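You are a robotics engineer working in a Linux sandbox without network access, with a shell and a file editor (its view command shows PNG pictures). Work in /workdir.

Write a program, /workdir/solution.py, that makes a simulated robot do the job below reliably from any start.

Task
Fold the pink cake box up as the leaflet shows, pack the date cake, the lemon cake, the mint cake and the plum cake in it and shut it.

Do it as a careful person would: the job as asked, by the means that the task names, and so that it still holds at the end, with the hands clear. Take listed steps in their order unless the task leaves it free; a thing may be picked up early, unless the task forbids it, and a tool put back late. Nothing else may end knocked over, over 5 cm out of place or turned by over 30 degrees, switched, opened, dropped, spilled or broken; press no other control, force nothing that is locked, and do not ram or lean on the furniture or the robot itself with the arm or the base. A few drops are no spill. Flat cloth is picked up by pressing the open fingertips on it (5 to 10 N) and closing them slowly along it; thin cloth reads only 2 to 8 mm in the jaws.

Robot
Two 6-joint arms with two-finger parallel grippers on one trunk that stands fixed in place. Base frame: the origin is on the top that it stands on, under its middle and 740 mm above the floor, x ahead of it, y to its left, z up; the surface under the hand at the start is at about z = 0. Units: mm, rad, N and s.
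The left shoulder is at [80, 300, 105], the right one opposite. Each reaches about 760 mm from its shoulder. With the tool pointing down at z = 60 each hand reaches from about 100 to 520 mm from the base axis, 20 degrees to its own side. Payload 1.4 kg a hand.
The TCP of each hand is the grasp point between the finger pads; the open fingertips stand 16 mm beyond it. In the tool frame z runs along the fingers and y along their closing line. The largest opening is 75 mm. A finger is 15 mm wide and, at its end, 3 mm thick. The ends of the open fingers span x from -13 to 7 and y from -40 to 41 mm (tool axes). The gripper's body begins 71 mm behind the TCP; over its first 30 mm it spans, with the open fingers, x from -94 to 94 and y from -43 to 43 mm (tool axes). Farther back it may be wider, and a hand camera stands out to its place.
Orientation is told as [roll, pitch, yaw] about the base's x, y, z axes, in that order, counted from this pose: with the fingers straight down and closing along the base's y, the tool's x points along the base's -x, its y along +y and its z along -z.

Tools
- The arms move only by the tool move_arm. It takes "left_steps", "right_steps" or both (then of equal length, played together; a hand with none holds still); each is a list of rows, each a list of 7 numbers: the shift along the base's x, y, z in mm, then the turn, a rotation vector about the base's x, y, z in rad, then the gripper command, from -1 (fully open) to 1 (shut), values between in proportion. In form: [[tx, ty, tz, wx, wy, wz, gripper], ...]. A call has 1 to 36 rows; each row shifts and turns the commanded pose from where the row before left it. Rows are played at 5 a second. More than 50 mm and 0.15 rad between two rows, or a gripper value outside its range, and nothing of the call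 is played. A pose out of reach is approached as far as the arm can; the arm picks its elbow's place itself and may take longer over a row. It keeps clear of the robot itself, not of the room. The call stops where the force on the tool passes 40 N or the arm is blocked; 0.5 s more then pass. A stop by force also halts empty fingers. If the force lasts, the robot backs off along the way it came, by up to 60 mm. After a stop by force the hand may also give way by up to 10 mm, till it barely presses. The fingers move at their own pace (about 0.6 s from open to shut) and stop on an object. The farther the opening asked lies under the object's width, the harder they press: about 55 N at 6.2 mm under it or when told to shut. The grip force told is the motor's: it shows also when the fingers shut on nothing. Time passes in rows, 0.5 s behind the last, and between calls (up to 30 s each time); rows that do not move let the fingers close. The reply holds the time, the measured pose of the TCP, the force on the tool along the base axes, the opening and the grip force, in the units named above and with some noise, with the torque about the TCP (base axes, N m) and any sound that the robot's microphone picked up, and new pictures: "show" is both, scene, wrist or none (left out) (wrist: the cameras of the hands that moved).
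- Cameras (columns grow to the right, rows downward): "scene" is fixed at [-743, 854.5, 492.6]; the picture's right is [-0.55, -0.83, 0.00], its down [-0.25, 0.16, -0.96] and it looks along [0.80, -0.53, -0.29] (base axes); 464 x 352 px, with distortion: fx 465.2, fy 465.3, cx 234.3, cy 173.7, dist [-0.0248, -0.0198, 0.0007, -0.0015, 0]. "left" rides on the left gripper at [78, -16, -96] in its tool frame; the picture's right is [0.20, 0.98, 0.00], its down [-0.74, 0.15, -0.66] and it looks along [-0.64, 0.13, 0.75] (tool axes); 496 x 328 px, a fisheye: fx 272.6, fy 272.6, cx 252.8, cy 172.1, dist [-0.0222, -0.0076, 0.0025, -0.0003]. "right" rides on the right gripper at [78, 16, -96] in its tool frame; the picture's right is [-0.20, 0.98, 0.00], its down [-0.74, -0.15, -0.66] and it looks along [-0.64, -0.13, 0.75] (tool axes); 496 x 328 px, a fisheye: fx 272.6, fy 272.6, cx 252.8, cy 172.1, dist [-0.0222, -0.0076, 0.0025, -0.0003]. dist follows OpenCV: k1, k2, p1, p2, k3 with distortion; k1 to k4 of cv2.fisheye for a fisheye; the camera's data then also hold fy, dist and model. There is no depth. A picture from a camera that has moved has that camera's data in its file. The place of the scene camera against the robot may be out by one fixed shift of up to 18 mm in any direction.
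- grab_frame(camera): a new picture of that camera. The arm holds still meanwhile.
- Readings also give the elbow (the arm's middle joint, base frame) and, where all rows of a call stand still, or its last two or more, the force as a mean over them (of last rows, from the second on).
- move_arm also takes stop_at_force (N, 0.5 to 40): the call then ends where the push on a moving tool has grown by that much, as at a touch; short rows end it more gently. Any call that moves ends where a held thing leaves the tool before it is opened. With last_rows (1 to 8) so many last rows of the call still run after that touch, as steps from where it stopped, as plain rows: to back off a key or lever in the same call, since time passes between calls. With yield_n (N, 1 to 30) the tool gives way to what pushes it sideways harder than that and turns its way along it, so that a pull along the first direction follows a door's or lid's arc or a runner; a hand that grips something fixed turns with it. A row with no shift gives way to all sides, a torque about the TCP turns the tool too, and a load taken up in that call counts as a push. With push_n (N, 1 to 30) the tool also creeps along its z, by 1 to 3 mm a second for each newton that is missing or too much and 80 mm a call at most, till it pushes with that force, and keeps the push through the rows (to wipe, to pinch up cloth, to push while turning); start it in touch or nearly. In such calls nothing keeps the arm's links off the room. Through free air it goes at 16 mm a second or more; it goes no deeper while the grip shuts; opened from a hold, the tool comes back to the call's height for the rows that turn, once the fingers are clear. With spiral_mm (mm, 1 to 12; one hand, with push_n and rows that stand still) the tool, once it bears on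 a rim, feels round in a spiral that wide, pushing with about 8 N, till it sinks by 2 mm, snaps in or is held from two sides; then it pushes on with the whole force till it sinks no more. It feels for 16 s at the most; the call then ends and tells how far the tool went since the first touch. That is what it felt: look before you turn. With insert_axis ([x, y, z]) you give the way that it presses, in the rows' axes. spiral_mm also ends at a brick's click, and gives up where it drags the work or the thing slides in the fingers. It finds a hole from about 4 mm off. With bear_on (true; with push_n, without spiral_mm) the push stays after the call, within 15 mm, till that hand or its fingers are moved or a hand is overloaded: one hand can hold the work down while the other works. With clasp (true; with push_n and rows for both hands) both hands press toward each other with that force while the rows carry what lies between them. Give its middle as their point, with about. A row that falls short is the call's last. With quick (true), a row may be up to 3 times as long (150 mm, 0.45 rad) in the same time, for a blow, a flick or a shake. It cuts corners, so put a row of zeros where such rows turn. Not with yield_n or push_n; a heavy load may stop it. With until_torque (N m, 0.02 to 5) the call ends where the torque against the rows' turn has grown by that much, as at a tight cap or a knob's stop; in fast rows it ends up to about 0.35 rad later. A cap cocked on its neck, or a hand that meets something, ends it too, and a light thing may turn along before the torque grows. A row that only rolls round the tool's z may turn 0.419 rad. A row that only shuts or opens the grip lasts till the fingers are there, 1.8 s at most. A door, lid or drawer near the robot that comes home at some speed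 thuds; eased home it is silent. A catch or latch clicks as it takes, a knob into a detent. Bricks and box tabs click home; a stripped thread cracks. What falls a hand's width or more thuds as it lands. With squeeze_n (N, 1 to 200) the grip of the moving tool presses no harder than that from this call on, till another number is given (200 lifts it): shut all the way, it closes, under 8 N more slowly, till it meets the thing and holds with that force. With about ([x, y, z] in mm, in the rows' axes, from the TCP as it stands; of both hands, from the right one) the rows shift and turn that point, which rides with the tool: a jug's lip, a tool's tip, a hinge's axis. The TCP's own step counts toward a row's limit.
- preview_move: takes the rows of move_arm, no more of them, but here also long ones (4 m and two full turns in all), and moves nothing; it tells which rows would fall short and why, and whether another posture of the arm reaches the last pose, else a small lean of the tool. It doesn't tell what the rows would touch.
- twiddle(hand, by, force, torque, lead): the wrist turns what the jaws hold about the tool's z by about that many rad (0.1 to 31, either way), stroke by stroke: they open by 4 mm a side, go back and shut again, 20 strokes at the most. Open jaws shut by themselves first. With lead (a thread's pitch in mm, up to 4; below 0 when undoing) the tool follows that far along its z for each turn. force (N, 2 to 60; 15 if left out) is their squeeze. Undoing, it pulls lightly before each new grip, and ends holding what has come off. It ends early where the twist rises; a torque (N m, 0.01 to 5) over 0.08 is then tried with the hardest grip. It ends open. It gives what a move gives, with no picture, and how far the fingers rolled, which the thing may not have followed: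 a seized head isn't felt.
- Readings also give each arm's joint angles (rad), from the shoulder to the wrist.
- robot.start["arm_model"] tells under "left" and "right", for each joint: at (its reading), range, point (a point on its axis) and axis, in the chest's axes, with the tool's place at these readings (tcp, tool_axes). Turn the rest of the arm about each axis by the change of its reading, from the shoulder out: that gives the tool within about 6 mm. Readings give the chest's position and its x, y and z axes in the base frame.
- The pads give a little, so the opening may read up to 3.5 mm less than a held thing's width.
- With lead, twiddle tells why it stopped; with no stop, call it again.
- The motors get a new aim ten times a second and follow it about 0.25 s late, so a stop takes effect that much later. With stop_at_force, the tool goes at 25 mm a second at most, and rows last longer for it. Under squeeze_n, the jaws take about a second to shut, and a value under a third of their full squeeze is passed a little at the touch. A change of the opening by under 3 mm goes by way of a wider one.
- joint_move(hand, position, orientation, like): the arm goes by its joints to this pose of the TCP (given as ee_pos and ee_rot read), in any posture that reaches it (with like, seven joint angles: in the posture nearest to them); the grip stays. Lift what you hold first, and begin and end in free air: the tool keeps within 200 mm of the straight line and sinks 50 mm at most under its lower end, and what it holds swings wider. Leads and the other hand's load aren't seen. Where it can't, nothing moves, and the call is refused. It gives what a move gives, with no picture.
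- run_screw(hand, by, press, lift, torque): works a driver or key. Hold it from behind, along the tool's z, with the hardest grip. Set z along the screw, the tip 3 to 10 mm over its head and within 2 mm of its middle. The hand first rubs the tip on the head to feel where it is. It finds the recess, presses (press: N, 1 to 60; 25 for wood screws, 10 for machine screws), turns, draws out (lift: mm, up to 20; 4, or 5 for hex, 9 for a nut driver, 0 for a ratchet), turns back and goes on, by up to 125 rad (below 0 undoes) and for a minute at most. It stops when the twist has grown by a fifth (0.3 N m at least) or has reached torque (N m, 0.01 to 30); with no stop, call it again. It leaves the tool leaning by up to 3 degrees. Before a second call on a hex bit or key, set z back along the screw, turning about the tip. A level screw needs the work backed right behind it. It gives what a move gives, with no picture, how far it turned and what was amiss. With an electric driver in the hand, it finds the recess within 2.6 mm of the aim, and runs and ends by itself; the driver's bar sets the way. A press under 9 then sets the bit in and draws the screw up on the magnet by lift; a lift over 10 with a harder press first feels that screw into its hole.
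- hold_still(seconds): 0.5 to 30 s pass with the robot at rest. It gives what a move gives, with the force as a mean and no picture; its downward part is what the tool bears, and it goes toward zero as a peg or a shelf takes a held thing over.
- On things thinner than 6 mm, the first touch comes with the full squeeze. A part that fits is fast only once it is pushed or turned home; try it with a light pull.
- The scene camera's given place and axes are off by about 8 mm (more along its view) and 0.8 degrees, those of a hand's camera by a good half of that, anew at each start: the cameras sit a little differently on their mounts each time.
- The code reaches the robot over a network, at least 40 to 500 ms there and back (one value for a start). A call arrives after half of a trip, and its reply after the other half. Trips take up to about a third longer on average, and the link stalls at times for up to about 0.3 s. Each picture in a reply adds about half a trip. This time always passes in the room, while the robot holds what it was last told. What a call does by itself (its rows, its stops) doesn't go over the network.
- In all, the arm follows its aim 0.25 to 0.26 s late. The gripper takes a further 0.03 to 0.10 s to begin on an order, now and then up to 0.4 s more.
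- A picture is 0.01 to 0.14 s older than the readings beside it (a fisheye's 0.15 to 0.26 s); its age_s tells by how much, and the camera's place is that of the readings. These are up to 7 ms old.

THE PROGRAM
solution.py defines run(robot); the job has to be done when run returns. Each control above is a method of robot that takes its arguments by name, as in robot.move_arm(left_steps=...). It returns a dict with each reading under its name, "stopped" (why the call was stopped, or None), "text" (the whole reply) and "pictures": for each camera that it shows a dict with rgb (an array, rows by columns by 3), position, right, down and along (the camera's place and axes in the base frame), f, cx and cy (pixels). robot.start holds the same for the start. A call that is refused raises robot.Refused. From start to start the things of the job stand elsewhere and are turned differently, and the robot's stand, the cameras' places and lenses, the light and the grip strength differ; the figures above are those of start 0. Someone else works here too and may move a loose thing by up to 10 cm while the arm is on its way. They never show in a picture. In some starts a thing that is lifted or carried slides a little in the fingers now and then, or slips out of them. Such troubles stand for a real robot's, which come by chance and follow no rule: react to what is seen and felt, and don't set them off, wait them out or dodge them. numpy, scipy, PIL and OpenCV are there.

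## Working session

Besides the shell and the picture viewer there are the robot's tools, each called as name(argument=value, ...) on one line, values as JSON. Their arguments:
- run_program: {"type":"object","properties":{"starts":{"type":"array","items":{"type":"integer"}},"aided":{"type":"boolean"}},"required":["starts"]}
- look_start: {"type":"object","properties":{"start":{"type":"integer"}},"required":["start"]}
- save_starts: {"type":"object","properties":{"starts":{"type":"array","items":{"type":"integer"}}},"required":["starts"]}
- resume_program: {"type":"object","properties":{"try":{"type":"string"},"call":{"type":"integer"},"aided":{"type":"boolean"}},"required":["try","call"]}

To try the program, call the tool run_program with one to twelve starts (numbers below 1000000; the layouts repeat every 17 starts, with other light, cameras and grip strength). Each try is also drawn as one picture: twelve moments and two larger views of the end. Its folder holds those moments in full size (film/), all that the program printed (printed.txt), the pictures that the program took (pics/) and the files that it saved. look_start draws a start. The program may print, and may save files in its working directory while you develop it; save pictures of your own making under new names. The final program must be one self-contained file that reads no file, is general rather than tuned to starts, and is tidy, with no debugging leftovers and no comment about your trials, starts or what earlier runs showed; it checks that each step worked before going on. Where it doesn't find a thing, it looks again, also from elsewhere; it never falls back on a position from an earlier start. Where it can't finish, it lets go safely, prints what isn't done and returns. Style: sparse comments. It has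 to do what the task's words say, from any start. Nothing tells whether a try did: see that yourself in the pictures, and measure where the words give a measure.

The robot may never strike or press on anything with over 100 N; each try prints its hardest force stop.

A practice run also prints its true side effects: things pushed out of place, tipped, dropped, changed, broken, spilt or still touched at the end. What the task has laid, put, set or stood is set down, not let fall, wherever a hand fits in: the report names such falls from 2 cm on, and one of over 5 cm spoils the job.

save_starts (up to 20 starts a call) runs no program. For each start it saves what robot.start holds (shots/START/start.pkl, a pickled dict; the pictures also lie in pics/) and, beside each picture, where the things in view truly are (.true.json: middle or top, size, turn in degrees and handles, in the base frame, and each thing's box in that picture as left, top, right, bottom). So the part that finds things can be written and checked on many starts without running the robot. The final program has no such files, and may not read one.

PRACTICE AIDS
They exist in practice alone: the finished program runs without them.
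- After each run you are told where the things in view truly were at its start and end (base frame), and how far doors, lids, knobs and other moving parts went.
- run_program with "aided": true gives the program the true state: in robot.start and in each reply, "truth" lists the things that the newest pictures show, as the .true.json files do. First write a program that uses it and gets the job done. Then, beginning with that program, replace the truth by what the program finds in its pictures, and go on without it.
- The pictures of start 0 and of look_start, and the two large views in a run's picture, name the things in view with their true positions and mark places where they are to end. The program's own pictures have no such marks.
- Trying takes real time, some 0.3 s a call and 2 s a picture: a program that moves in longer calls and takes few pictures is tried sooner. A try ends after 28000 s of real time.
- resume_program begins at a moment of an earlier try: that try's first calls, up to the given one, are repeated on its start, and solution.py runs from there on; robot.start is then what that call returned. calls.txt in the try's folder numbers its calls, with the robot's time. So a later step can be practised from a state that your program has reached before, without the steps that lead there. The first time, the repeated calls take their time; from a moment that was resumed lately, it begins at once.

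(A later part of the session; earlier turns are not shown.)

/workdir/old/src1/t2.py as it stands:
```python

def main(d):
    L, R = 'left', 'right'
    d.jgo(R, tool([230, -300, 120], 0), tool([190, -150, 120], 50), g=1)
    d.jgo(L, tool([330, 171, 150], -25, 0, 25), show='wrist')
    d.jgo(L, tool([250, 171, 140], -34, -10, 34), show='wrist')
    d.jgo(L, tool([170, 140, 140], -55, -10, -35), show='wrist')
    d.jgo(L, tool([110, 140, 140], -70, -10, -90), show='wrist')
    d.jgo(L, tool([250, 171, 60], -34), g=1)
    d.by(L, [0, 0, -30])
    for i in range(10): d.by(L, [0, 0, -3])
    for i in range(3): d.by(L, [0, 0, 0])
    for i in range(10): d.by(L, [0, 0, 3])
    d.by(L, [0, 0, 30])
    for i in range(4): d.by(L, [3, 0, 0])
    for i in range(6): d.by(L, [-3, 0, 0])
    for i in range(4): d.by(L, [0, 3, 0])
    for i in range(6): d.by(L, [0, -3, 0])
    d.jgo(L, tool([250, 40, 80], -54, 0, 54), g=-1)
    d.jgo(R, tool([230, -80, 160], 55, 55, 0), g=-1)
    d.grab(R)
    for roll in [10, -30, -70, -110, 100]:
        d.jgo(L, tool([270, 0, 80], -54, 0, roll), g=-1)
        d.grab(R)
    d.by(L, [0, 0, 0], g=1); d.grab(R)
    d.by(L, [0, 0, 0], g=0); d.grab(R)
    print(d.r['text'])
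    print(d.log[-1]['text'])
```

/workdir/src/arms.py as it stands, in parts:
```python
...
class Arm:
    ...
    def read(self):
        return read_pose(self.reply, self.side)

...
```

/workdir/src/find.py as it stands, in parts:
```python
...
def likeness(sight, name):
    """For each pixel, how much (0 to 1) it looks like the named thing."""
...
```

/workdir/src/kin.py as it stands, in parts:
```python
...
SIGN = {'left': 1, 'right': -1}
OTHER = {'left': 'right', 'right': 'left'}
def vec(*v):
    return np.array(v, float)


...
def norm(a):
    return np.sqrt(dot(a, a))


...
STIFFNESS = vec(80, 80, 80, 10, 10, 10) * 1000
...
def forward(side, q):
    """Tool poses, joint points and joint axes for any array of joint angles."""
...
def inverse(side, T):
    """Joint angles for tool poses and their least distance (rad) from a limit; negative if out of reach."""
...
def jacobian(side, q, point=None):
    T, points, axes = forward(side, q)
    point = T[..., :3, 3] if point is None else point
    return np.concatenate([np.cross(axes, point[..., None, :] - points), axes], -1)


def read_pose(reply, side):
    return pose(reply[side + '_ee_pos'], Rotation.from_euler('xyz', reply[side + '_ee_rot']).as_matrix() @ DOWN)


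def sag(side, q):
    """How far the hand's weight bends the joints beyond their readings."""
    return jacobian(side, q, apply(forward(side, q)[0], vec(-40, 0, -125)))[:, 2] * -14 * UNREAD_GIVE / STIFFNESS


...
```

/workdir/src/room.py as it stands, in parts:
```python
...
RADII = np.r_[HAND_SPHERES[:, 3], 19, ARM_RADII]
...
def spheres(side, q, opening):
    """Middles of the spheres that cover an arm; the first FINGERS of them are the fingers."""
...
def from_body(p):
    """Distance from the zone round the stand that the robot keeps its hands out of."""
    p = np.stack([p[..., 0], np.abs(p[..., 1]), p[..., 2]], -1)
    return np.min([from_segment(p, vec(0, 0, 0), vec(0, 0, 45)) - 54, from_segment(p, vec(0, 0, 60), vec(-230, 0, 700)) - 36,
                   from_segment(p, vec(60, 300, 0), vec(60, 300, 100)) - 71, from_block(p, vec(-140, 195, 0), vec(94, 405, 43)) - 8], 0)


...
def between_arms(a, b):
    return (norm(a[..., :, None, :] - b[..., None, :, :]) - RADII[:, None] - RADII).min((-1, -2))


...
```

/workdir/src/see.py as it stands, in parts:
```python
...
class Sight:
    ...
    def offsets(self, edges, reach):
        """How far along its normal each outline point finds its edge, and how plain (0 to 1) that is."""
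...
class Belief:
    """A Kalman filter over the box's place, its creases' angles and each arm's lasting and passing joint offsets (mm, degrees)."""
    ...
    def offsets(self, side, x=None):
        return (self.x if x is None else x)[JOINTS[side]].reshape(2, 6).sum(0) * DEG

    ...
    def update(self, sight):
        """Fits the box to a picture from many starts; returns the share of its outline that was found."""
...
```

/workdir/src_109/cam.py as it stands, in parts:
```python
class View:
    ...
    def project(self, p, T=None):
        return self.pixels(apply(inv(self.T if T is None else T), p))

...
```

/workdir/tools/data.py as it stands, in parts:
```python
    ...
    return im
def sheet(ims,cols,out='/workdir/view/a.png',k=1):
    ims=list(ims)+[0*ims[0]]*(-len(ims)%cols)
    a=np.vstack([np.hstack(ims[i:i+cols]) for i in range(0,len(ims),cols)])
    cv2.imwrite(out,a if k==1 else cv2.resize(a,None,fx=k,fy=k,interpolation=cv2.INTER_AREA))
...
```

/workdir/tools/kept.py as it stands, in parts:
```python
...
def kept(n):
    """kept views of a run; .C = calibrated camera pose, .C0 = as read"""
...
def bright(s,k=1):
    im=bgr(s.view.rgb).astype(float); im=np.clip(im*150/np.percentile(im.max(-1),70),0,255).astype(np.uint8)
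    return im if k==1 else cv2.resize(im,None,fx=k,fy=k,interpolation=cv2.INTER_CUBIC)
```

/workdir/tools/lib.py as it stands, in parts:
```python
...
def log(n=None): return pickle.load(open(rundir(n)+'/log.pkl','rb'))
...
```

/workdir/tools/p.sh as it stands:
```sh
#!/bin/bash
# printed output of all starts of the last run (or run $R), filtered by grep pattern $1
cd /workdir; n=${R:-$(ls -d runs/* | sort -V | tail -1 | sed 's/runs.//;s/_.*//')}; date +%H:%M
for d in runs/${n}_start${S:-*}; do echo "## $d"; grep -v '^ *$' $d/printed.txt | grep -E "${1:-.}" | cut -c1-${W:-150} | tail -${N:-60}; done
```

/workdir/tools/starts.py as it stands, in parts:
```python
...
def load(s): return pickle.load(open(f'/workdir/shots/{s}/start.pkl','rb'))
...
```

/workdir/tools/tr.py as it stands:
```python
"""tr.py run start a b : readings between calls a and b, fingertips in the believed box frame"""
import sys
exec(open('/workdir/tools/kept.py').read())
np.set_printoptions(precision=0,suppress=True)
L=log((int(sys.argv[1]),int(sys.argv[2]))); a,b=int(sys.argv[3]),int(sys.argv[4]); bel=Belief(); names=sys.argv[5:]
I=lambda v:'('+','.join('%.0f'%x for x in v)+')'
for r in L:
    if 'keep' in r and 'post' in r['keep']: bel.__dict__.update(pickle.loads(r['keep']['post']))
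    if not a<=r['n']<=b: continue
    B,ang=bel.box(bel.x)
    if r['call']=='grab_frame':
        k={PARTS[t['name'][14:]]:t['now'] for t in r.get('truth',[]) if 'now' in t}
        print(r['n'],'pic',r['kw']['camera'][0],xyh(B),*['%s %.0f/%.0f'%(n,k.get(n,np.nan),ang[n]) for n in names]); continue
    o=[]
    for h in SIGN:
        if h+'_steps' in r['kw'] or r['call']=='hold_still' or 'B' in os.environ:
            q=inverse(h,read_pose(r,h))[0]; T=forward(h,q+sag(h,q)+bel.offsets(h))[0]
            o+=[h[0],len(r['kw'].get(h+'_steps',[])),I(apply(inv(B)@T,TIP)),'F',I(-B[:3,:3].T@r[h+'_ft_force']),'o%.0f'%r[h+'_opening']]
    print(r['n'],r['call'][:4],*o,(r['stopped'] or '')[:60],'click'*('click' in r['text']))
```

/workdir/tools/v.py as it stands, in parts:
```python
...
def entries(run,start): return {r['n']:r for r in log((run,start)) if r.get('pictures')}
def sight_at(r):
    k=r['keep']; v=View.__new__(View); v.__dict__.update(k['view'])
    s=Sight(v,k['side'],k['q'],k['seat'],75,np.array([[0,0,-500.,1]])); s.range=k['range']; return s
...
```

View /workdir/runs/110_start7/film.png

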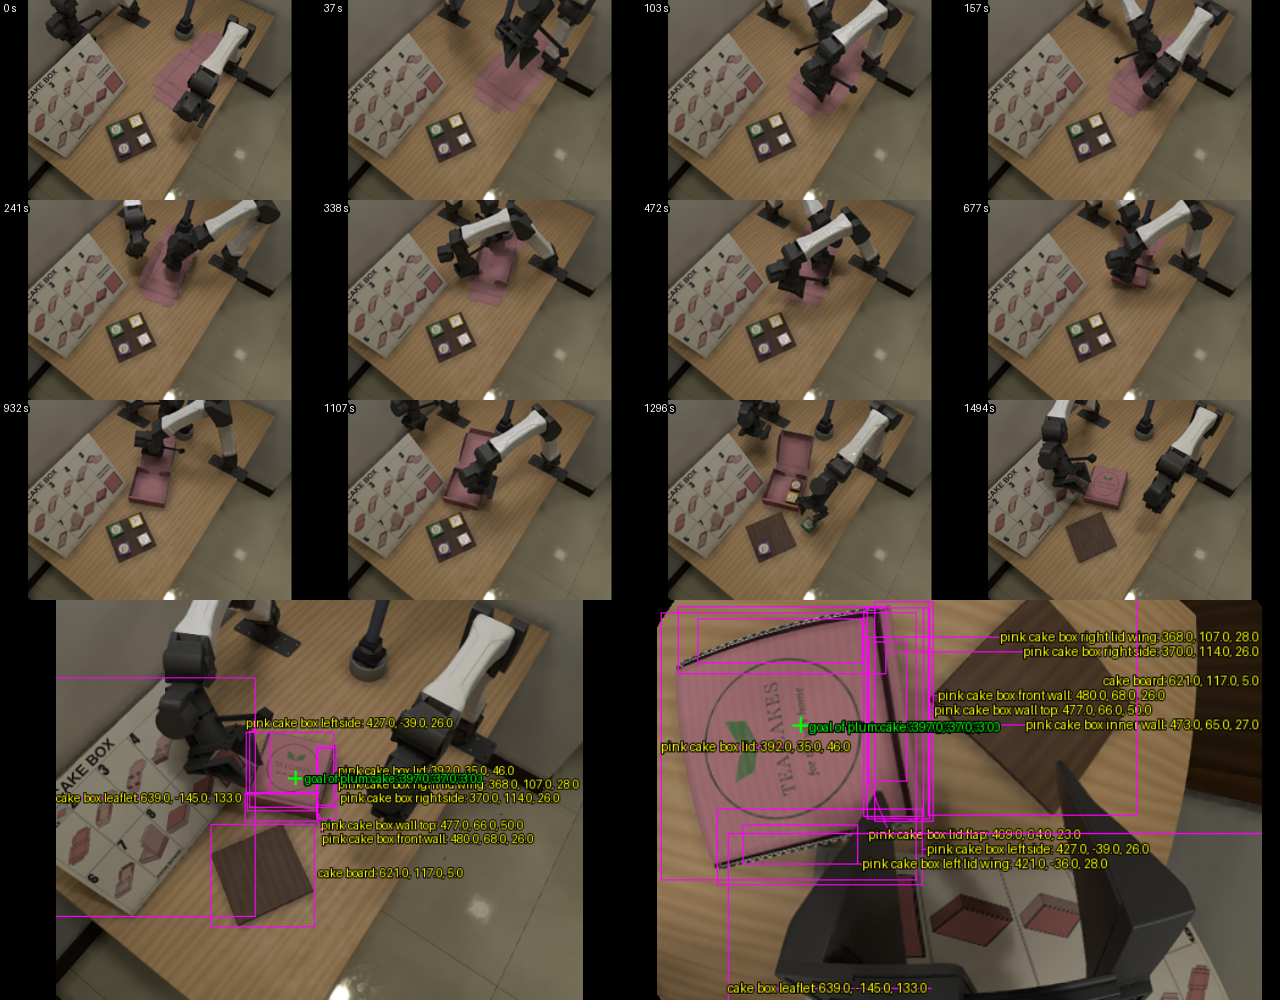

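```bash
cd /workdir && R=110 S=0 N=900 W=140 tools/p.sh | grep -v ' see \| cake ' | cut -c1-140 | sed -n 1,95p | grep -v '^DONE fold_ear\|again fold_ear'
```

```text
07:04
## runs/110_start0
   #0 truth box (216,151,24)
survey (383,-174,169) (511,212,43) [([377.0, -179.0], 168.0), ([518.0, 201.0], -140.0)]
  slide (214,156,25) -> (216,128,25)
  plan pry 5s (216,133,23) left z[-0.2  0.1 -1. ] x[-1.  -0.   0.2] 14 15 hold [ -0. -23.]
  slide (220,136,23) -> (230,123,23)
  plan sweep 2s (226,119,22) left z[-0.3 -0.2 -0.9] x[-0.9  0.1  0.3] 9 hold [-0. -3.]
 again fold_flap side+ #70 t175 cpu35 
DONE fold_flap side+ #70 t175 cpu35 {'side+': 78}
  plan pry 0s (230,120,22) right z[-0.3  0.1 -1. ] x[ 1.   0.  -0.3] 12 11 hold [ -0. -36.]
  slide (228,119,21) -> (216,140,27)
  plan sweep 3s (219,140,26) right z[-0.3 -0.2 -0.9] x[ 0.9 -0.1 -0.3] 11 hold [50. 24.]
 again fold_flap side- #113 t268 cpu41 
DONE fold_flap side- #113 t268 cpu41 {'side+': 78, 'side-': 79}
  plan fold_ear 0s (215,138,26) left 1 -1 150 19 hold [-64. -60.]
  plan fold_ear 0s (216,139,25) left 1 2 150 16 hold [-113.  -20.]
  slide (212,140,27) -> (225,100,25)
  plan fold_ear 14s (224,104,25) left 0 10 50 10 hold [ 32. -59.]
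  slide (223,109,25) -> (231,79,21)
  slide (231,80,21) -> (229,86,22)
  plan fold_ear 29s (229,86,22) left 0 28 160 6 hold [ 64. -20.]
  plan fold_ear 1s (227,86,22) right 1 10 160 14 hold [164.  19.]
  plan pry 0s (230,86,23) left z[ 0.3  0.  -1. ] x[-1.   0.  -0.3] 10 16 hold [ 1. -0.]
  slide (230,89,23) -> (224,59,20)
  plan roll_front 5s (224,61,20) left 0 -15 14 hold [-165.  -48.]
   #198 heard: click, click
 again fold_front front #207 t657 cpu111 
DONE fold_front front #207 t657 cpu111 {'side-': 80, 'bear+': 94, 'bear-': 96}
  slide (222,64,20) -> (346,62,-4)
  plan pry 15s (345,66,-4) left z[-0.2  0.1 -1. ] x[-1.  -0.   0.2] 14 16 hold [-230.  -28.]
  slide (343,64,-4) -> (350,53,-13)
  plan sweep 3s (352,55,-13) left z[-0.3 -0.5 -0.8] x[-0.  -0.9  0.5] 18 hold [-230.   -8.]
 again fold_flap wing+ #256 t791 cpu134 
DONE fold_flap wing+ #256 t791 cpu134 {'bear+': 94, 'bear-': 96, 'wing+': 89}
  slide (355,51,-13) -> (349,75,-14)
  plan pry 31s (350,80,-14) right z[ 0.2  0.1 -1. ] x[ 1.  -0.   0.2] 12 -2 hold [-230.    8.]
  slide (350,75,-14) -> (348,62,-25)
  plan sweep 4s (347,62,-25) right z[ 0.  -0.3 -1. ] x[ 1. -0.  0.] 14 hold [-180.   27.]
 again fold_flap wing- #304 t932 cpu173 
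  plan sweep 0s (347,62,-25) right z[ 0.  -0.3 -1. ] x[ 1. -0.  0.] 18 hold [-180.   27.]
 again fold_flap wing- #317 t957 cpu174 
DONE fold_flap wing- #317 t957 cpu174 {'bear+': 94, 'bear-': 96, 'wing-': 102, 'wing+': 82}
  slide (347,63,-25) -> (427,12,-11)
  plan pry 15s (426,12,-12) left z[-0.3  0.1 -1. ] x[ 1.   0.  -0.3] 14 5 hold [-212.    0.]
  slide (423,10,-12) -> (429,24,-14)
  plan sweep 4s (429,23,-14) right z[ 0.  -0.3 -1. ] x[-0.  -1.   0.3] 20 hold [-212.   25.]
   #342 right hand out of reach, approached as far as the arm can: row 28 (row 28: the arm would meet the other arm; short by 21.0 mm and 0.
   #343 right hand out of reach, approached as far as the arm can: row 1 (row 1: the arm would meet the other arm; short by 38.0 mm and 0.10
   #344 right hand out of reach, approached as far as the arm can: row 1 (row 1: the arm would meet the other arm; short by 37.0 mm and 0.10
   #345 right hand out of reach, approached as far as the arm can: row 1 (row 1: the arm would meet the other arm; short by 40.0 mm and 0.10
  TROUBLE #345 the right arm finds no free route ['fold_flap', 'sweep', 'begin', 'approach', 'travel']
  plan sweep 0s (429,21,-14) right z[ 0.  -0.3 -1. ] x[-0.  -1.   0.3] 18 hold [-212.   25.]
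 again fold_flap tuck #365 t1094 cpu198 
DONE fold_flap tuck #365 t1094 cpu198 {'bear+': 94, 'bear-': 96, 'wing-': 102, 'wing+': 82, 'tuck': 76}
  plan fold_back 0s (427,24,-14) left z[ 0.  0. -1.] x[-1.  0.  0.] 62 14 
 again fold_back back #375 t1126 cpu200 
  slide (433,22,-15) -> (461,21,-16)
  plan fold_back 28s (456,21,-17) right 30 (65, 20) 90 -1 hold [34. 26.]
   #381 right hand out of reach, approached as far as the arm can: row 11 (row 11: the arm would meet the robot's body; short by 5.0 mm and 
   #382 right hand out of reach, approached as far as the arm can: row 1 (row 1: the arm would meet the robot's body; short by 3.0 mm and 0.
   #383 right hand out of reach, approached as far as the arm can: row 1 (row 1: the arm would meet the robot's body; short by 4.0 mm and 0.
   #384 right hand out of reach, approached as far as the arm can: row 1 (row 1: the arm would meet the robot's body; short by 4.0 mm and 0.
  TROUBLE #384 the right arm finds no free route ['fold_back', 'begin', 'approach', 'travel']
  plan fold_back 12s (456,17,-18) right 55 (40, 15) 90 -2 hold [34. 26.]
 again fold_back back #400 t1245 cpu252 
DONE fold_back back #400 t1245 cpu252 {'bear+': 93, 'bear-': 95, 'back': 23, 'wing-': 102, 'lid': 10, 'wing+': 82, 'tuck': 76}
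  TROUBLE #403 no place was found where both hands reach the box ['pack', 'arrange', 'arrange']
  carry lemon left (31,33,0) tilt 22
 again pack 1 #418 t1296 cpu268 
DONE pack 1 #418 t1296 cpu268 {'bear+': 93, 'bear-': 95, 'back': 43, 'wing-': 102, 'lid': 10, 'wing+': 82, 'tuck': 76}
  carry date left (-35,33,-0) tilt 22
 again pack 2 #428 t1322 cpu270 
DONE pack 2 #428 t1322 cpu270 {'bear+': 93, 'bear-': 95, 'back': 43, 'wing-': 102, 'lid': 9, 'wing+': 82, 'tuck': 76}
  carry mint left (-35,-33,0) tilt 12
 again pack 3 #438 t1348 cpu273 
DONE pack 3 #438 t1348 cpu273 {'bear+': 93, 'bear-': 95, 'back': 43, 'wing-': 102, 'lid': 9, 'wing+': 82, 'tuck': 76}
  carry plum left (38,-33,0) tilt 30
 again pack 4 #450 t1383 cpu278 
DONE pack 4 #450 t1383 cpu278 {'bear+': 93, 'bear-': 95, 'back': 43, 'wing-': 102, 'lid': 9, 'wing+': 82, 'tuck': 76}
  slide (458,16,-17) -> (393,66,-47)
  plan logged 23s (396,62,-46) left 0 (40, 15) 90 3 hold [73. -6.]
 again shut lid #473 t1490 cpu307 
  plan logged 7s (394,70,-47) left 0 (70, 45) 0 3 hold [73. -6.]
 again shut lid #498 t1568 cpu320 
  plan logged 8s (412,73,-46) left 0 (70, 45) 90 6 hold [ 72. -11.]
```

```bash
cd /workdir && R=110 S=1 N=900 W=140 tools/p.sh | grep -n 'plan pry' ; R=110 S=1 N=900 W=140 tools/p.sh | awk '/DONE fold_ear bear-/{f=1} f' | head -24
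```

```text
9:  plan pry 0s (315,191,12) left z[ 0.   0.1 -1. ] x[-1.  0.  0.] 14 25 hold [ -0. -24.]
26:  plan pry 0s (318,190,12) right z[-0.3  0.  -1. ] x[ 1.   0.  -0.3] 12 12 hold [ 0. 24.]
85:  plan pry 0s (327,149,-9) left z[ 0.5  0.1 -0.9] x[-0.9  0.1 -0.5] 10 13 hold [ 1. -0.]
DONE fold_ear bear- #219 t640 cpu64 {'fear+': 84, 'bear+': 95, 'side-': 83, 'bear-': 88}
  plan pry 0s (327,149,-9) left z[ 0.5  0.1 -0.9] x[-0.9  0.1 -0.5] 10 13 hold [ 1. -0.]
   #225 see l 0.76 h0.4 (331,151,-9) d(-1,1,-1.1)
   #231 see l 0.73 h0.6 (332,151,-9) d(-1,1,-0.4) front -0(+1~1) top 40(-4~2)
  slide (331,152,-9) -> (237,112,-1)
   #236 see l 0.70 h0.4 (242,114,-1) d(-8,3,-1.2)
  slide (234,117,-2) -> (242,117,6)
   #238 see l 0.72 h0.4 (249,117,6) d(-7,3,-0.3)
  plan roll_front 8s (242,119,6) left 0 -30 15 hold [-165.  -16.]
   #243 see l 0.76 h0.6 (249,117,6) d(-6,0,-0.4)
   #250 see l 0.68 h7.2 (249,117,6) d(-6,0,-0.1) front 0(+95~18) top 46(+44~10) inner -0(+90~29) fear+ 71(+12~3)
   #252 see l 0.76 h2.5 (249,117,6) d(-2,3,-0.2) front 0(-1~1) top 46(+22~8) inner -0(-25~10)
   #254 see l 0.70 h1.5 (249,117,6) d(-2,1,-0.5) front 0(-1~1) top 46(+11~6) inner -0(-12~6)
 again fold_front front #254 t777 cpu78 
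  plan roll_front 1s (247,117,6) left 0 -30 19 hold [-34.  -0.]
   #259 see l 0.62 h0.5 (249,117,6) d(-4,-1,-0.8) top 46(+9~5) inner -0(-10~6)
   #266 see l 0.80 h1.8 (250,117,6) d(-3,-3,-0.0) front 1(-0~1) inner 0(-6~7)
   #268 see l 0.65 h1.3 (250,117,6) d(-2,-1,-0.2) front 1(-1~1) inner 0(-2~5)
 again fold_front front #268 t843 cpu80 
  plan roll_front 1s (248,116,6) left 0 -30 21 hold [-165.  -16.]
   #273 see l 0.68 h0.5 (250,117,6) d(-4,-1,-0.8)
   #280 see l 0.72 h1.8 (250,117,6) d(-3,-1,-0.3) front 1(-1~1) inner 0(-2~7)
   #282 see l 0.80 h1.3 (250,117,6) d(-2,-0,-0.1) front 1(-0~1) inner 0(-4~5)
 again fold_front front #282 t909 cpu83 
```

```bash
cd /workdir && cat > /tmp/bar.py <<'E'
exec(open('/workdir/tools/kept.py').read())
import re
for st in (0,5,7,1):
    L=log((110,st)); bel=Belief()
    for i,r in enumerate(L):
        if 'keep' in r and 'post' in r['keep']: bel.__dict__.update(pickle.loads(r['keep']['post']))
        m=re.search(r'(left|right) hand out of reach.*?row (\d+): (the arm would meet[^;]*); short by ([\d.]+) mm',r['text'])
        if m:
            h=m[1]; o=OTHER[h]
            q={s:inverse(s,read_pose(r,s))[0] for s in SIGN}
            w=np.r_[-vec(*r[o+'_ft_force']),-1000*vec(*r[o+'_moment'])]
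            qc=q[o]+jacobian(o,q[o])@w/STIFFNESS
            P=spheres(h,q[h],r[h+'_opening']); Q=spheres(o,q[o],r[o+'_opening']); Qc=spheres(o,qc,0)
            Pt=spheres(h,q[h]+bel.offsets(h)+sag(h,q[h]),r[h+'_opening']); Qt=spheres(o,q[o]+bel.offsets(o),r[o+'_opening'])
            D=norm(P[:,None]-Qc)-RADII[:,None]-RADII; a,b=np.unravel_index(D.argmin(),D.shape)
            fb=(from_body(P[:-10])-RADII[:-10])
            print(st,r['n'],h,m[2],'/',len(r['kw'][h+'_steps']),m[3][19:],m[4],'read %.0f cmd %.0f true %.0f'%(between_arms(P,Q),between_arms(P,Qc),between_arms(Pt,Qt)),(a,b),'body read %.0f(%d) true %.0f'%(fb.min(),fb.argmin(),(from_body(Pt[:-10])-RADII[:-10]).min()),'o',r[h+'_opening'],r[o+'_opening'])
E
python3 /tmp/bar.py
```

```text
0 342 right 28 / 33 the other arm 21.0 read 38 cmd 35 true 43 (np.int64(7), np.int64(26)) body read 127(15) true 123 o 0.0 0.0
0 343 right 1 / 6 the other arm 38.0 read 38 cmd 36 true 43 (np.int64(7), np.int64(26)) body read 126(15) true 122 o 0.0 0.0
0 344 right 1 / 6 the other arm 37.0 read 38 cmd 35 true 43 (np.int64(7), np.int64(26)) body read 127(15) true 122 o 0.0 0.0
0 345 right 1 / 6 the other arm 40.0 read 38 cmd 37 true 43 (np.int64(7), np.int64(26)) body read 126(15) true 122 o 0.0 0.0
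0 381 right 11 / 11 the robot's body 5.0 read 118 cmd 118 true 119 (np.int64(14), np.int64(20)) body read 9(13) true 6 o 0.0 0.0
0 382 right 1 / 1 the robot's body 3.0 read 118 cmd 118 true 119 (np.int64(14), np.int64(20)) body read 9(13) true 6 o 0.0 0.0
0 383 right 1 / 1 the robot's body 4.0 read 118 cmd 119 true 119 (np.int64(14), np.int64(20)) body read 9(13) true 6 o 0.0 0.0
0 384 right 1 / 1 the robot's body 4.0 read 118 cmd 118 true 120 (np.int64(14), np.int64(20)) body read 9(13) true 6 o 0.0 0.0
0 569 left 17 / 20 the other arm 6.0 read 2 cmd 0 true 3 (np.int64(26), np.int64(29)) body read 108(19) true 111 o 0.0 0.0
5 116 left 5 / 22 the other arm 4.0 read 5 cmd 4 true 18 (np.int64(29), np.int64(19)) body read 81(7) true 85 o 0.0 0.0
5 117 left 1 / 17 the other arm 2.0 read 5 cmd 2 true 18 (np.int64(29), np.int64(19)) body read 81(7) true 85 o 0.0 0.0
5 118 left 4 / 4 the other arm 24.0 read 5 cmd 4 true 18 (np.int64(29), np.int64(19)) body read 81(7) true 85 o 0.0 0.0
5 120 right 1 / 4 the other arm 3.0 read 4 cmd 8 true 20 (np.int64(19), np.int64(29)) body read 209(19) true 210 o 0.0 0.0
7 247 left 12 / 14 the robot's body 20.0 read 70 cmd 70 true 67 (np.int64(29), np.int64(13)) body read 27(12) true 30 o 0.0 0.0
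7 294 left 11 / 19 the other arm 21.0 read 34 cmd 33 true 30 (np.int64(29), np.int64(24)) body read 107(12) true 109 o 0.0 0.0
7 295 left 1 / 10 the other arm 8.0 read 35 cmd 33 true 30 (np.int64(29), np.int64(24)) body read 106(12) true 109 o 0.0 0.0
7 296 left 1 / 10 the other arm 9.0 read 35 cmd 34 true 30 (np.int64(29), np.int64(24)) body read 106(12) true 109 o 0.0 0.0
7 297 left 1 / 10 the other arm 13.0 read 35 cmd 33 true 30 (np.int64(29), np.int64(24)) body read 106(12) true 109 o 0.0 0.0
1 176 left 17 / 27 the robot's body 3.0 read 20 cmd 51 true 24 (np.int64(14), np.int64(29)) body read -4(19) true -6 o 2.3 0.0
```

```bash
cd /workdir && cat > /tmp/bar2.py <<'E'
exec(open('/workdir/tools/kept.py').read())
import re
NM=['f']*12+['body']*4+['motor','br1','br2','cam','u1','u2','u3','elbow','knee','fo1','fo2','wrist','hand','m5']
rows=[]
for d in sorted(glob.glob('/workdir/runs/*')):
    if not os.path.exists(d+'/log.pkl') or 'would meet the other' not in open(d+'/printed.txt').read(): continue
    try: L=pickle.load(open(d+'/log.pkl','rb'))
    except Exception: continue
    last=None
    for i,r in enumerate(L):
        if not isinstance(r,dict) or 'text' not in r: continue
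        m=re.search(r'(left|right) hand out of reach.*?row (\d+): (the arm would meet the other[^;]*); short by ([\d.]+) mm',r['text'])
        if m:
            h=m[1]; o=OTHER[h]
            q={s:inverse(s,read_pose(r,s))[0] for s in SIGN}; qc={}
            for s in SIGN:
                w=np.r_[-vec(*r[s+'_ft_force']),-1000*vec(*r[s+'_moment'])]; qc[s]=q[s]+jacobian(s,q[s])@w/STIFFNESS
            P=spheres(h,qc[h],r[h+'_opening']); Q=spheres(o,qc[o],r[o+'_opening'])
            D=norm(P[:,None]-Q)-RADII[:,None]-RADII
            if last is not None and abs(D.min()-last)<2: continue
            last=D.min()
            print(os.path.basename(d),r.get('n'),h,m[2],m[4],[(NM[a]+str(a),NM[b]+str(b),round(D[a,b])) for a,b in zip(*np.unravel_index(np.argsort(D,None)[:5],D.shape))], 'o',r[h+'_opening'],r[o+'_opening'])
E
python3 /tmp/bar2.py | tr -d "'" | cut -c1-190
```

```text
005_start7 59 left 4 1.0 [(m529, f11, 8), (body14, f7, 13), (hand28, body14, 14), (body14, f9, 14), (m529, body14, 16)] o 74.8 74.5
005_start7 61 left 1 2.0 [(m529, f11, 3), (m529, body14, 13), (hand28, body14, 13), (body14, f7, 13), (f11, f0, 16)] o 74.8 74.5
010_start7 18 left 6 5.0 [(body12, body14, -30), (br218, body15, -17), (cam19, body15, -8), (hand28, m529, -8), (body12, f11, -8)] o 75.1 0.0
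035_start1 43 left 6 5.0 [(motor16, f11, 2), (body14, f9, 5), (body14, f11, 5), (hand28, f11, 13), (m529, body12, 16)] o 75.0 74.9
035_start1 44 left 2 8.0 [(m529, f10, -5), (hand28, f11, -4), (m529, f11, 1), (motor16, f11, 4), (m529, f9, 8)] o 75.0 74.9
035_start1 51 right 5 39.0 [(m529, u322, 0), (body15, u120, 5), (body14, u120, 8), (body15, u221, 12), (m529, u221, 13)] o 75.0 75.0
035_start1 52 right 3 37.0 [(m529, u221, -6), (m529, u120, 10), (m529, u322, 17), (body14, u120, 34), (body15, u120, 36)] o 75.0 75.0
035_start1 56 left 7 22.0 [(u322, m529, 5), (elbow23, m529, 12), (u221, m529, 28), (knee24, m529, 35), (fo125, m529, 55)] o 74.5 75.0
051_start1 188 left 2 5.0 [(body14, m529, -13), (motor16, m529, 8), (f11, m529, 16), (body12, m529, 17), (hand28, m529, 26)] o 9.9 0.0
067_start1 38 left 16 5.0 [(f10, m529, 1), (f8, m529, 13), (body12, m529, 15), (f6, body15, 18), (f7, body15, 19)] o 61.3 0.0
067_start5 28 right 8 28.0 [(m529, u322, -12), (m529, u221, 4), (m529, elbow23, 12), (hand28, u221, 34), (hand28, u322, 43)] o 0.0 59.8
070_start1 33 left 18 11.0 [(knee24, m529, 31), (elbow23, m529, 34), (fo125, m529, 49), (u322, m529, 73), (fo226, m529, 82)] o 49.8 59.6
070_start5 22 right 8 13.0 [(m529, u322, 5), (m529, elbow23, 19), (m529, u221, 23), (hand28, u221, 58), (hand28, u322, 61)] o 0.0 59.8
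070_start5 23 right 1 14.0 [(m529, u322, 14), (m529, elbow23, 28), (m529, u221, 29), (m529, u120, 66), (hand28, u221, 66)] o 0.0 59.8
073_start1 120 left 7 6.0 [(f10, m529, 2), (body12, m529, 11), (f8, m529, 17), (f11, m529, 25), (f9, m529, 26)] o 60.0 0.0
077_start5 23 right 1 24.0 [(m529, elbow23, 13), (m529, knee24, 31), (m529, u322, 48), (m529, fo125, 52), (hand28, elbow23, 65)] o 0.0 0.0
077_start5 24 left 1 3.0 [(elbow23, m529, 20), (knee24, m529, 40), (u322, m529, 51), (fo125, m529, 58), (elbow23, hand28, 72)] o 0.0 0.0
077_start5 28 right 4 5.0 [(m529, elbow23, 7), (m529, knee24, 22), (body14, elbow23, 51), (body14, u322, 51), (m529, fo125, 53)] o 0.0 0.0
079_start1 9 right 6 20.0 [(body13, wrist27, 4), (f5, fo226, 16), (motor16, wrist27, 17), (cam19, m529, 19), (body15, fo226, 22)] o 75.0 75.0
079_start1 10 right 1 42.0 [(body13, wrist27, 15), (f5, fo226, 24), (motor16, wrist27, 27), (body15, fo226, 31), (f4, wrist27, 32)] o 75.0 75.0
099_start1 301 left 8 11.0 [(m529, knee24, 28), (m529, fo125, 29), (m529, elbow23, 48), (m529, fo226, 55), (wrist27, knee24, 73)] o 56.0 0.0
099_start1 303 left 1 26.0 [(m529, knee24, 24), (m529, fo125, 27), (m529, elbow23, 45), (m529, fo226, 55), (wrist27, knee24, 72)] o 56.0 0.0
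099_start1 304 left 1 26.0 [(m529, knee24, 26), (m529, fo125, 28), (m529, elbow23, 46), (m529, fo226, 55), (wrist27, knee24, 71)] o 56.0 0.0
109_start13 44 right 1 16.0 [(u322, body15, 11), (u322, f5, 19), (elbow23, f5, 23), (u221, body15, 23), (u221, body14, 32)] o 75.0 75.0
109_start13 46 right 1 25.0 [(u322, body15, 16), (u221, body15, 22), (u322, f5, 25), (elbow23, m529, 28), (elbow23, f5, 35)] o 75.0 75.0
109_start13 47 right 1 33.0 [(u322, body15, 10), (u322, f5, 15), (u221, body15, 16), (elbow23, f5, 28), (u221, body14, 29)] o 75.0 75.0
110_start0 342 right 28 21.0 [(f7, fo226, 39), (f6, fo226, 42), (f6, wrist27, 44), (f1, fo226, 45), (m529, knee24, 45)] o 0.0 0.0
110_start0 343 right 1 38.0 [(f7, fo226, 35), (f6, fo226, 36), (f0, fo226, 40), (f1, fo226, 40), (f6, wrist27, 44)] o 0.0 0.0
110_start0 344 right 1 37.0 [(f7, fo226, 38), (f6, fo226, 39), (f0, fo226, 43), (f1, fo226, 43), (f6, wrist27, 46)] o 0.0 0.0
110_start0 345 right 1 40.0 [(f7, fo226, 41), (f6, fo226, 43), (m529, knee24, 45), (f6, wrist27, 46), (f1, fo226, 47)] o 0.0 0.0
110_start0 569 left 17 6.0 [(fo226, m529, 1), (wrist27, m529, 9), (hand28, body14, 11), (hand28, m529, 25), (motor16, body14, 25)] o 0.0 0.0
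110_start5 116 left 5 4.0 [(m529, cam19, 6), (m529, br218, 30), (body15, cam19, 32), (motor16, cam19, 45), (m529, br117, 52)] o 0.0 0.0
110_start5 117 left 1 2.0 [(m529, cam19, 3), (m529, br218, 27), (body15, cam19, 33), (motor16, cam19, 43), (m529, br117, 50)] o 0.0 0.0
110_start5 118 left 4 24.0 [(m529, cam19, 5), (m529, br218, 29), (body15, cam19, 34), (motor16, cam19, 45), (m529, br117, 52)] o 0.0 0.0
110_start5 120 right 1 3.0 [(cam19, m529, 10), (cam19, body15, 15), (br218, m529, 25), (cam19, motor16, 25), (cam19, body13, 27)] o 0.0 0.0
110_start7 294 left 11 21.0 [(m529, knee24, 34), (body15, fo125, 39), (body15, knee24, 50), (body15, fo226, 57), (m529, elbow23, 60)] o 0.0 0.0
```

```bash
cd /workdir && R=110 S=0 N=900 W=150 tools/p.sh | awk '/DONE pack 4/{f=1} f' | head -44; python3 tools/tr.py 110 0 455 512 back lid tuck | cut -c1-110; cat src/t2.py
```

```text
DONE pack 4 #450 t1383 cpu278 {'bear+': 93, 'bear-': 95, 'back': 43, 'wing-': 102, 'lid': 9, 'wing+': 82, 'tuck': 76}
  slide (458,16,-17) -> (393,66,-47)
   #453 see l 0.72 h0.4 (401,57,-47) d(-7,-0,0.7)
  plan logged 23s (396,62,-46) left 0 (40, 15) 90 3 hold [73. -6.]
   #456 see l 0.76 h0.4 (401,57,-47) d(-12,-0,0.6)
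   #458 see r 0.72 h0.5 (400,57,-47) d(-8,5,1.4)
   #460 see r 0.78 h0.4 (400,57,-47) d(-8,4,1.5)
   #473 see l 0.87 h0.4 (396,62,-48) d(-7,4,1.2) lid 81(+0~1) tuck 91(-14~1)
 again shut lid #473 t1490 cpu307 
  plan logged 7s (394,70,-47) left 0 (70, 45) 0 3 hold [73. -6.]
   #477 see l 0.84 h0.3 (396,62,-48) d(-8,3,1.1) tuck 91(-14~1)
   #479 see r 0.70 h0.6 (399,59,-48) d(-8,5,1.4) tuck 93(-16~2)
   #481 see r 0.75 h0.3 (400,59,-48) d(-6,4,1.7)
   #494 see l 0.81 h1.5 (414,52,-46) d(-15,3,2.3) lid 60(-7~6)
   #496 see l 0.24 h1.5 (414,52,-46) d(-15,3,2.3) back 63(+26~6) lid 58(-5~6)
   #498 see l 0.77 h0.7 (418,60,-48) d(-13,4,2.2) lid 63(-2~3)
 again shut lid #498 t1568 cpu320 
  plan logged 8s (412,73,-46) left 0 (70, 45) 90 6 hold [ 72. -11.]
   #501 see l 0.46 h0.9 (418,60,-48) d(-13,4,2.2) lid 51(+11~3)
   #503 see l 0.44 h2.6 (418,60,-48) d(-13,4,2.2) back 51(+12~3) lid 51(+10~3)
   #505 see l 0.74 h0.4 (418,60,-48) d(-10,2,1.1)
   #508 see r 0.11 h2.0 (457,17,-48) d(-68,2,1.1) lid 61(+9~6)
   #510 see r 0.55 h3.1 (457,17,-49) d(-68,1,2.1) back 69(+20~2) lid 59(+11~6) bear+ 114(-21~7) bear- 112(-18~7)
   #512 see r 0.73 h0.4 (457,17,-49) d(-16,4,1.3) bear+ 115(-22~8) bear- 115(-21~8)
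  TROUBLE #512 the lid sticks ['shut']
   #517 see l 0.66 h4.9 (457,37,-53) d(-21,-4,6.8) back 52(+24~2) lid 51(-24~2)
   #519 see l 0.64 h0.5 (457,37,-53) d(-25,2,0.3) back 52(+25~1) lid 51(-26~2) bear+ 94(-9~5) bear- 96(-11~4)
  slide (444,58,-53) -> (348,79,-60)
   #523 see l 0.81 h0.6 (364,58,-60) d(-15,-2,0.5) back 51(+22~2) lid 50(-27~2) bear- 96(-11~4)
  plan logged 4s (355,70,-59) left 0 (65, 20) 90 19 hold [71. -6.]
   #527 see l 0.72 h0.5 (364,58,-60) d(-21,-3,0.5) lid 50(-24~2) tuck 76(+8~2)
   #529 see r 0.19 h1.9 (386,25,-60) d(-61,-6,0.5) lid 61(+9~6) tuck 76(+8~3)
   #531 see r 0.43 h2.9 (377,26,-65) d(-56,-3,5.5) back 69(+20~2) lid 59(+11~6) tuck 64(+19~3)
   #533 see r 0.51 h6.2 (366,32,-72) d(-46,-2,12.5) back 70(+20~4) lid 59(+11~7) tuck -17(+100~4) bear+ 120(-38~4) bear- 116(-35~4)
   #535 see r 0.85 h0.2 (360,30,-82) d(-10,-7,1.5) tuck -17(+101~7) bear+ 120(-39~7) bear- 118(-37~7)
  TROUBLE #535 the lid sticks ['shut']
   #540 see l 0.59 h6.2 (262,48,-63) d(49,76,-17.5) lid 50(+2~25) tuck 5(+79~8) bear+ 94(-12~8) bear- 96(-14~8) wing- 83(+17~2)
   #542 see l 0.22 h6.2 (257,49,-60) d(56,77,-20.5) lid 48(+4~25) tuck 5(+79~8) bear+ 94(-12~8) bear- 96(-14~8) wing- 83(+17~2)
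   #544 see l 0.00 h8.4 (257,49,-60) d(56,77,-20.5) lid 50(+2~25) tuck 7(+77~8) bear+ 94(-12~8) bear- 96(-14~8) wing- 83(+17~4)
   #546 see l 0.64 h1.1 (257,49,-60) d(-9,-0,-0.9) lid 50(-19~4) tuck 7(+77~10) bear+ 94(-12~10) wing+ 85(-20~6) bear- 96(-14~10) wing- 83(+17~7)
  slide (252,57,-61) -> (332,79,-56)
   #550 see l 0.75 h0.5 (334,69,-57) d(-11,0,0.6) lid 49(-14~4) tuck 7(+77~10) bear+ 94(-12~10) bear- 96(-14~10)
  slide (328,78,-56) -> (355,79,-58)
   #554 see r 0.59 h3.5 (347,65,-59) d(-8,14,0.9) back 26(+28~4) lid 46(-10~5) wing+ 85(-16~6) bear- 96(-14~10) wing- 92(-14~3)
455 move l 14 (-258,-4,168) F (-0,-1,-1) o0  
456 pic l (392,65,-46) back nan/42 lid 9/8 tuck 76/79
457 move l 35 (-3,-1,85) F (-0,-1,-2) o0  
458 pic r (398,65,-45) back 91/92 lid 66/67 tuck 76/74
459 move l 2 (-6,-5,80) F (1,0,-2) o0  
460 pic r (397,65,-45) back 91/92 lid 70/70 tuck 76/75
461 move r 15 (67,-12,52) F (-1,-0,-1) o0  
462 move l 3 (-8,-4,64) F (-0,-1,-9) o0  
463 move r 4 (125,-11,84) F (2,4,1) o0  
464 move l 2 (-8,-4,63) F (1,-1,-13) o0  
465 hold l 0 (-7,-4,62) F (2,-0,-13) o0 r 0 (126,-10,85) F (1,1,0) o0  
466 move l 7 (-8,-5,121) F (1,-0,2) o0  
467 move l 4 (-10,-8,130) F (-1,-0,1) o0  
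468 move r 4 (106,-14,89) F (-2,-3,-1) o0  
469 move l 9 (-101,51,135) F (-2,-0,-1) o0  
470 move r 8 (-47,-179,131) F (-0,-2,-1) o0  
471 hold l 0 (-103,51,135) F (-2,-0,-1) o0 r 0 (-48,-180,130) F (0,-2,-1) o0  
472 move l 12 (27,47,125) F (3,2,2) o75  
473 pic l (394,69,-46) back nan/86 lid 81/81 tuck 91/77
474 move l 12 (-94,44,137) F (-1,0,0) o75  
475 move r 9 (135,-8,84) F (3,4,1) o0  
476 move l 6 (-59,-1,122) F (-2,-0,-2) o48  
477 pic l (392,69,-46) back 86/86 lid 81/81 tuck 91/77
478 move l 6 (-12,2,68) F (4,0,-0) o0  
479 pic r (397,68,-46) back 88/90 lid 81/79 tuck 93/78
480 move l 2 (-11,-1,91) F (-1,-0,1) o0  
481 pic r (399,66,-46) back 84/84 lid 70/71 tuck 77/80
482 move r 15 (64,-7,56) F (-1,-2,-1) o0  
483 move l 3 (-11,-1,88) F (4,1,-9) o0  
484 move r 4 (123,-6,85) F (2,3,2) o0  
485 move l 2 (-17,-2,65) F (3,0,-8) o0  
486 hold l 0 (-15,-2,64) F (4,-0,-9) o0 r 0 (124,-6,85) F (2,2,1) o0  
487 move l 7 (-11,-0,137) F (1,-0,2) o0  
488 move l 4 (-13,5,146) F (-0,1,1) o0  
489 move r 4 (124,-5,95) F (2,2,2) o0  
490 move l 5 (-170,-30,89) F (-1,-1,1) o0  
491 move r 8 (-50,-176,134) F (0,-1,-1) o0  
492 hold l 0 (-171,-31,89) F (-1,0,-0) o0 r 0 (-51,-177,133) F (0,-2,-0) o0  
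493 move l 10 (62,33,171) F (3,1,2) o75  
494 pic l (405,64,-43) back nan/89 lid 60/53 tuck 62/68
495 move l 6 (-25,-22,177) F (-0,1,0) o75  
496 pic l (405,64,-43) back 63/89 lid 58/53 tuck 62/68
497 move l 2 (-34,41,163) F (2,1,-1) o75  
498 pic l (412,72,-45) back 58/63 lid 63/61 tuck 76/74
499 move r 10 (135,-10,87) F (2,2,0) o0  
500 move l 6 (-110,-2,182) F (-0,-2,0) o45  
501 pic l (412,72,-45) back nan/63 lid 51/61 tuck 76/74
502 move l 11 (-136,65,88) F (2,0,1) o0  
503 pic l (412,72,-45) back 51/63 lid 51/61 tuck 76/74
504 move l 3 (-119,-32,101) F (-3,-1,-0) o0  
505 pic l (412,68,-46) back 52/49 lid 51/57 tuck 76/74
506 move l 12 (-102,2,193) F (-0,1,2) o0  
507 move l 21 (18,2,137) F (4,0,-11) o0  
508 pic r (412,68,-46) back nan/89 lid 61/70 tuck 76/74
509 move r 10 (66,-111,114) F (0,-0,-0) o0  
510 pic r (412,68,-46) back 69/89 lid 59/70 tuck 76/74
511 move r 6 (1,-98,104) F (-5,5,-4) o0  
512 pic r (449,31,-47) back 71/76 lid 58/53 tuck 76/74

def main(d):
    d.survey()
    def where():
        d.spy.quiet = True; d.peek('scene')
        print('     ', *['%s(%.0f,%.0f,%.0f)%.0f%s' % (k[:6], *t['centre'], t['yaw'], ' T%s' % t['tilt'] if t.get('tilt') else '') for k, t in d.spy.things.items() if k in ('date cake', 'cake board')])
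    arm = d.L
    def go(way, H, looks):
        if not way.points[0]['shut']: d.approach(arm, way)
        try:
            for k in range(len(way.points)):
                arm.follow(way[k:k + 1]); d.rep(arm, H)
                if k in looks: where()
                if k == looks[0]: d.peek(arm)
        except Trouble: d.retreat(arm, 0, 90); where()
    p = vec(590, 310, 0); home = unit((FOOT['left'] - p) * (1, 1, 0)); T = pointing('left', p, 66)
    way = Way(T[:3, :3]).to(p + 90 * Z).to(p + 55 * Z, speed=8).to(p + 40 * Z).to(p + 28 * Z).to(p + 16 * Z).to(p + 90 * Z)
    d.approach(arm, way)
    for k in range(len(way.points)):
        arm.follow(way[k:k + 1]); print('cam', (arm.T @ arm.mount)[2, 3].round(1), 'tip', arm.tip()[2].round(1), arm.force)
    way = Way(pointing('left', p, 40)[:3, :3]).to(p + 60 * Z).to(p + 3 * Z, -2 * Z, speed=8).to(p + 90 * Z); go(way, pose(p, frame(Z, home)), (9,))
    for name, spot in ('lemon', (560, 320)), ('mint', (560, 90)):
        d.find_cake(name); C = d.cakes[name]
        d.carry(name, *plan_carry(d.room, 'left', C, flat(*spot, 0)[None], [T for o, T in d.cakes.items() if o != name], np.zeros(1))[1:])
    p = np.mean([d.cakes[n][:3, 3] for n in ('date', 'plum')], 0); home = unit((FOOT['left'] - p) * (1, 1, 0)); p = p + 92 * home
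    tilt = next(t for t in range(10, 60, 2) if inverse('left', pointing('left', p + 30 * Z, t))[1] > 0.1)
    T = pointing('left', p, tilt); print('board r', norm(p - FOOT['left']), tilt); H = pose(p, frame(Z, home))
    way = Way(T[:3, :3], 30).to(p + 30 * Z).to(p + 3 * Z, speed=8).to(force=-4 * Z).to(force=-7 * Z).to(force=3 * home - 7 * Z).to(force=5 * home - 7 * Z).to(force=-7 * Z)
    for n in 9, 10, 11, 12, 13: way.to(force=-n * Z)
    go(way.to().to(p + 30 * Z), H, (5,))
    way = way[:3]; d.approach(arm, way); arm.follow(way)
    for rows in [[0] * 6 + [0.2]] * 25 + [[*map(float, 10 * home), 0, 0, 0, 0.2]] * 7, [[*map(float, 4 * home), 0, 0, 0, 0.2]] * 8:
        try: arm.reply = d.robot.move_arm(left_steps=rows, push_n=12, insert_axis=[0, 0, -1])
        except d.robot.Refused as e: print(e); arm.reply = d.robot.move_arm(left_steps=rows, push_n=12)
        print(apply(inv(H) @ arm.read, TIP), H[:3, :3].T @ arm.force); where()
```

```bash
cd /workdir && cat > /tmp/dl.py <<'E'
import sys; sys.argv=sys.argv[:1]
exec(open('/workdir/tools/v.py').read())
ims=[]
for st,n in (7,370),(7,378),(7,416),(0,450):
    r=entries(110,st)[n]; s=sight_at(r); t=r['keep']['things']['date cake']; C=forward(s.side,s.q+r['keep']['offsets'])[0]@s.seat
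    u,v=s.view.project(vec(*t['centre']),C).astype(int); u=np.clip(u,80,416); v=np.clip(v,60,268)
    cut=lambda a: cv2.resize(a[v-60:v+60,u-80:u+80],None,fx=2,fy=2)
    ims+=[np.vstack([cut(bright(s)),cut(cv2.cvtColor((255*likeness(s,'date')).astype(np.uint8),cv2.COLOR_GRAY2BGR)),cut(cv2.cvtColor((255*likeness(s,'box')).astype(np.uint8),cv2.COLOR_GRAY2BGR))])]
cv2.imwrite('/workdir/view/a.png',np.hstack(ims))
E
python3 /tmp/dl.py; ls tools; grep -n "def \|^[A-Z]* *=" tools/data.py | head -20
```

```text
b.sh
ck.py
data.py
ed.py
kept.py
lib.py
mont.py
moves.py
o.sh
p.sh
starts.py
tr.py
v.py
1:PARTS = {'right side': 'side+', 'left side': 'side-', 'right front ear': 'fear+', 'left front ear': 'fear-', 'right back ear': 'bear+', 'left back ear': 'bear-', 'front wall': 'front', 'wall top': 'top', 'inner wall': 'inner', 'back wall': 'back', 'lid': 'lid', 'right lid wing': 'wing+', 'left lid wing': 'wing-', 'lid flap': 'tuck'}
2:def shots(runs):
8:        m=re.search(r"d\.resume\((\d+), '([^']+)'\)",open(rundir(n)+'/solution.py').read().split('def main')[-1])
25:def overlay(sight,bel,text='',k=1):
36:def sheet(ims,cols,out='/workdir/view/a.png',k=1):
40:def sight_of(s,bel):
```

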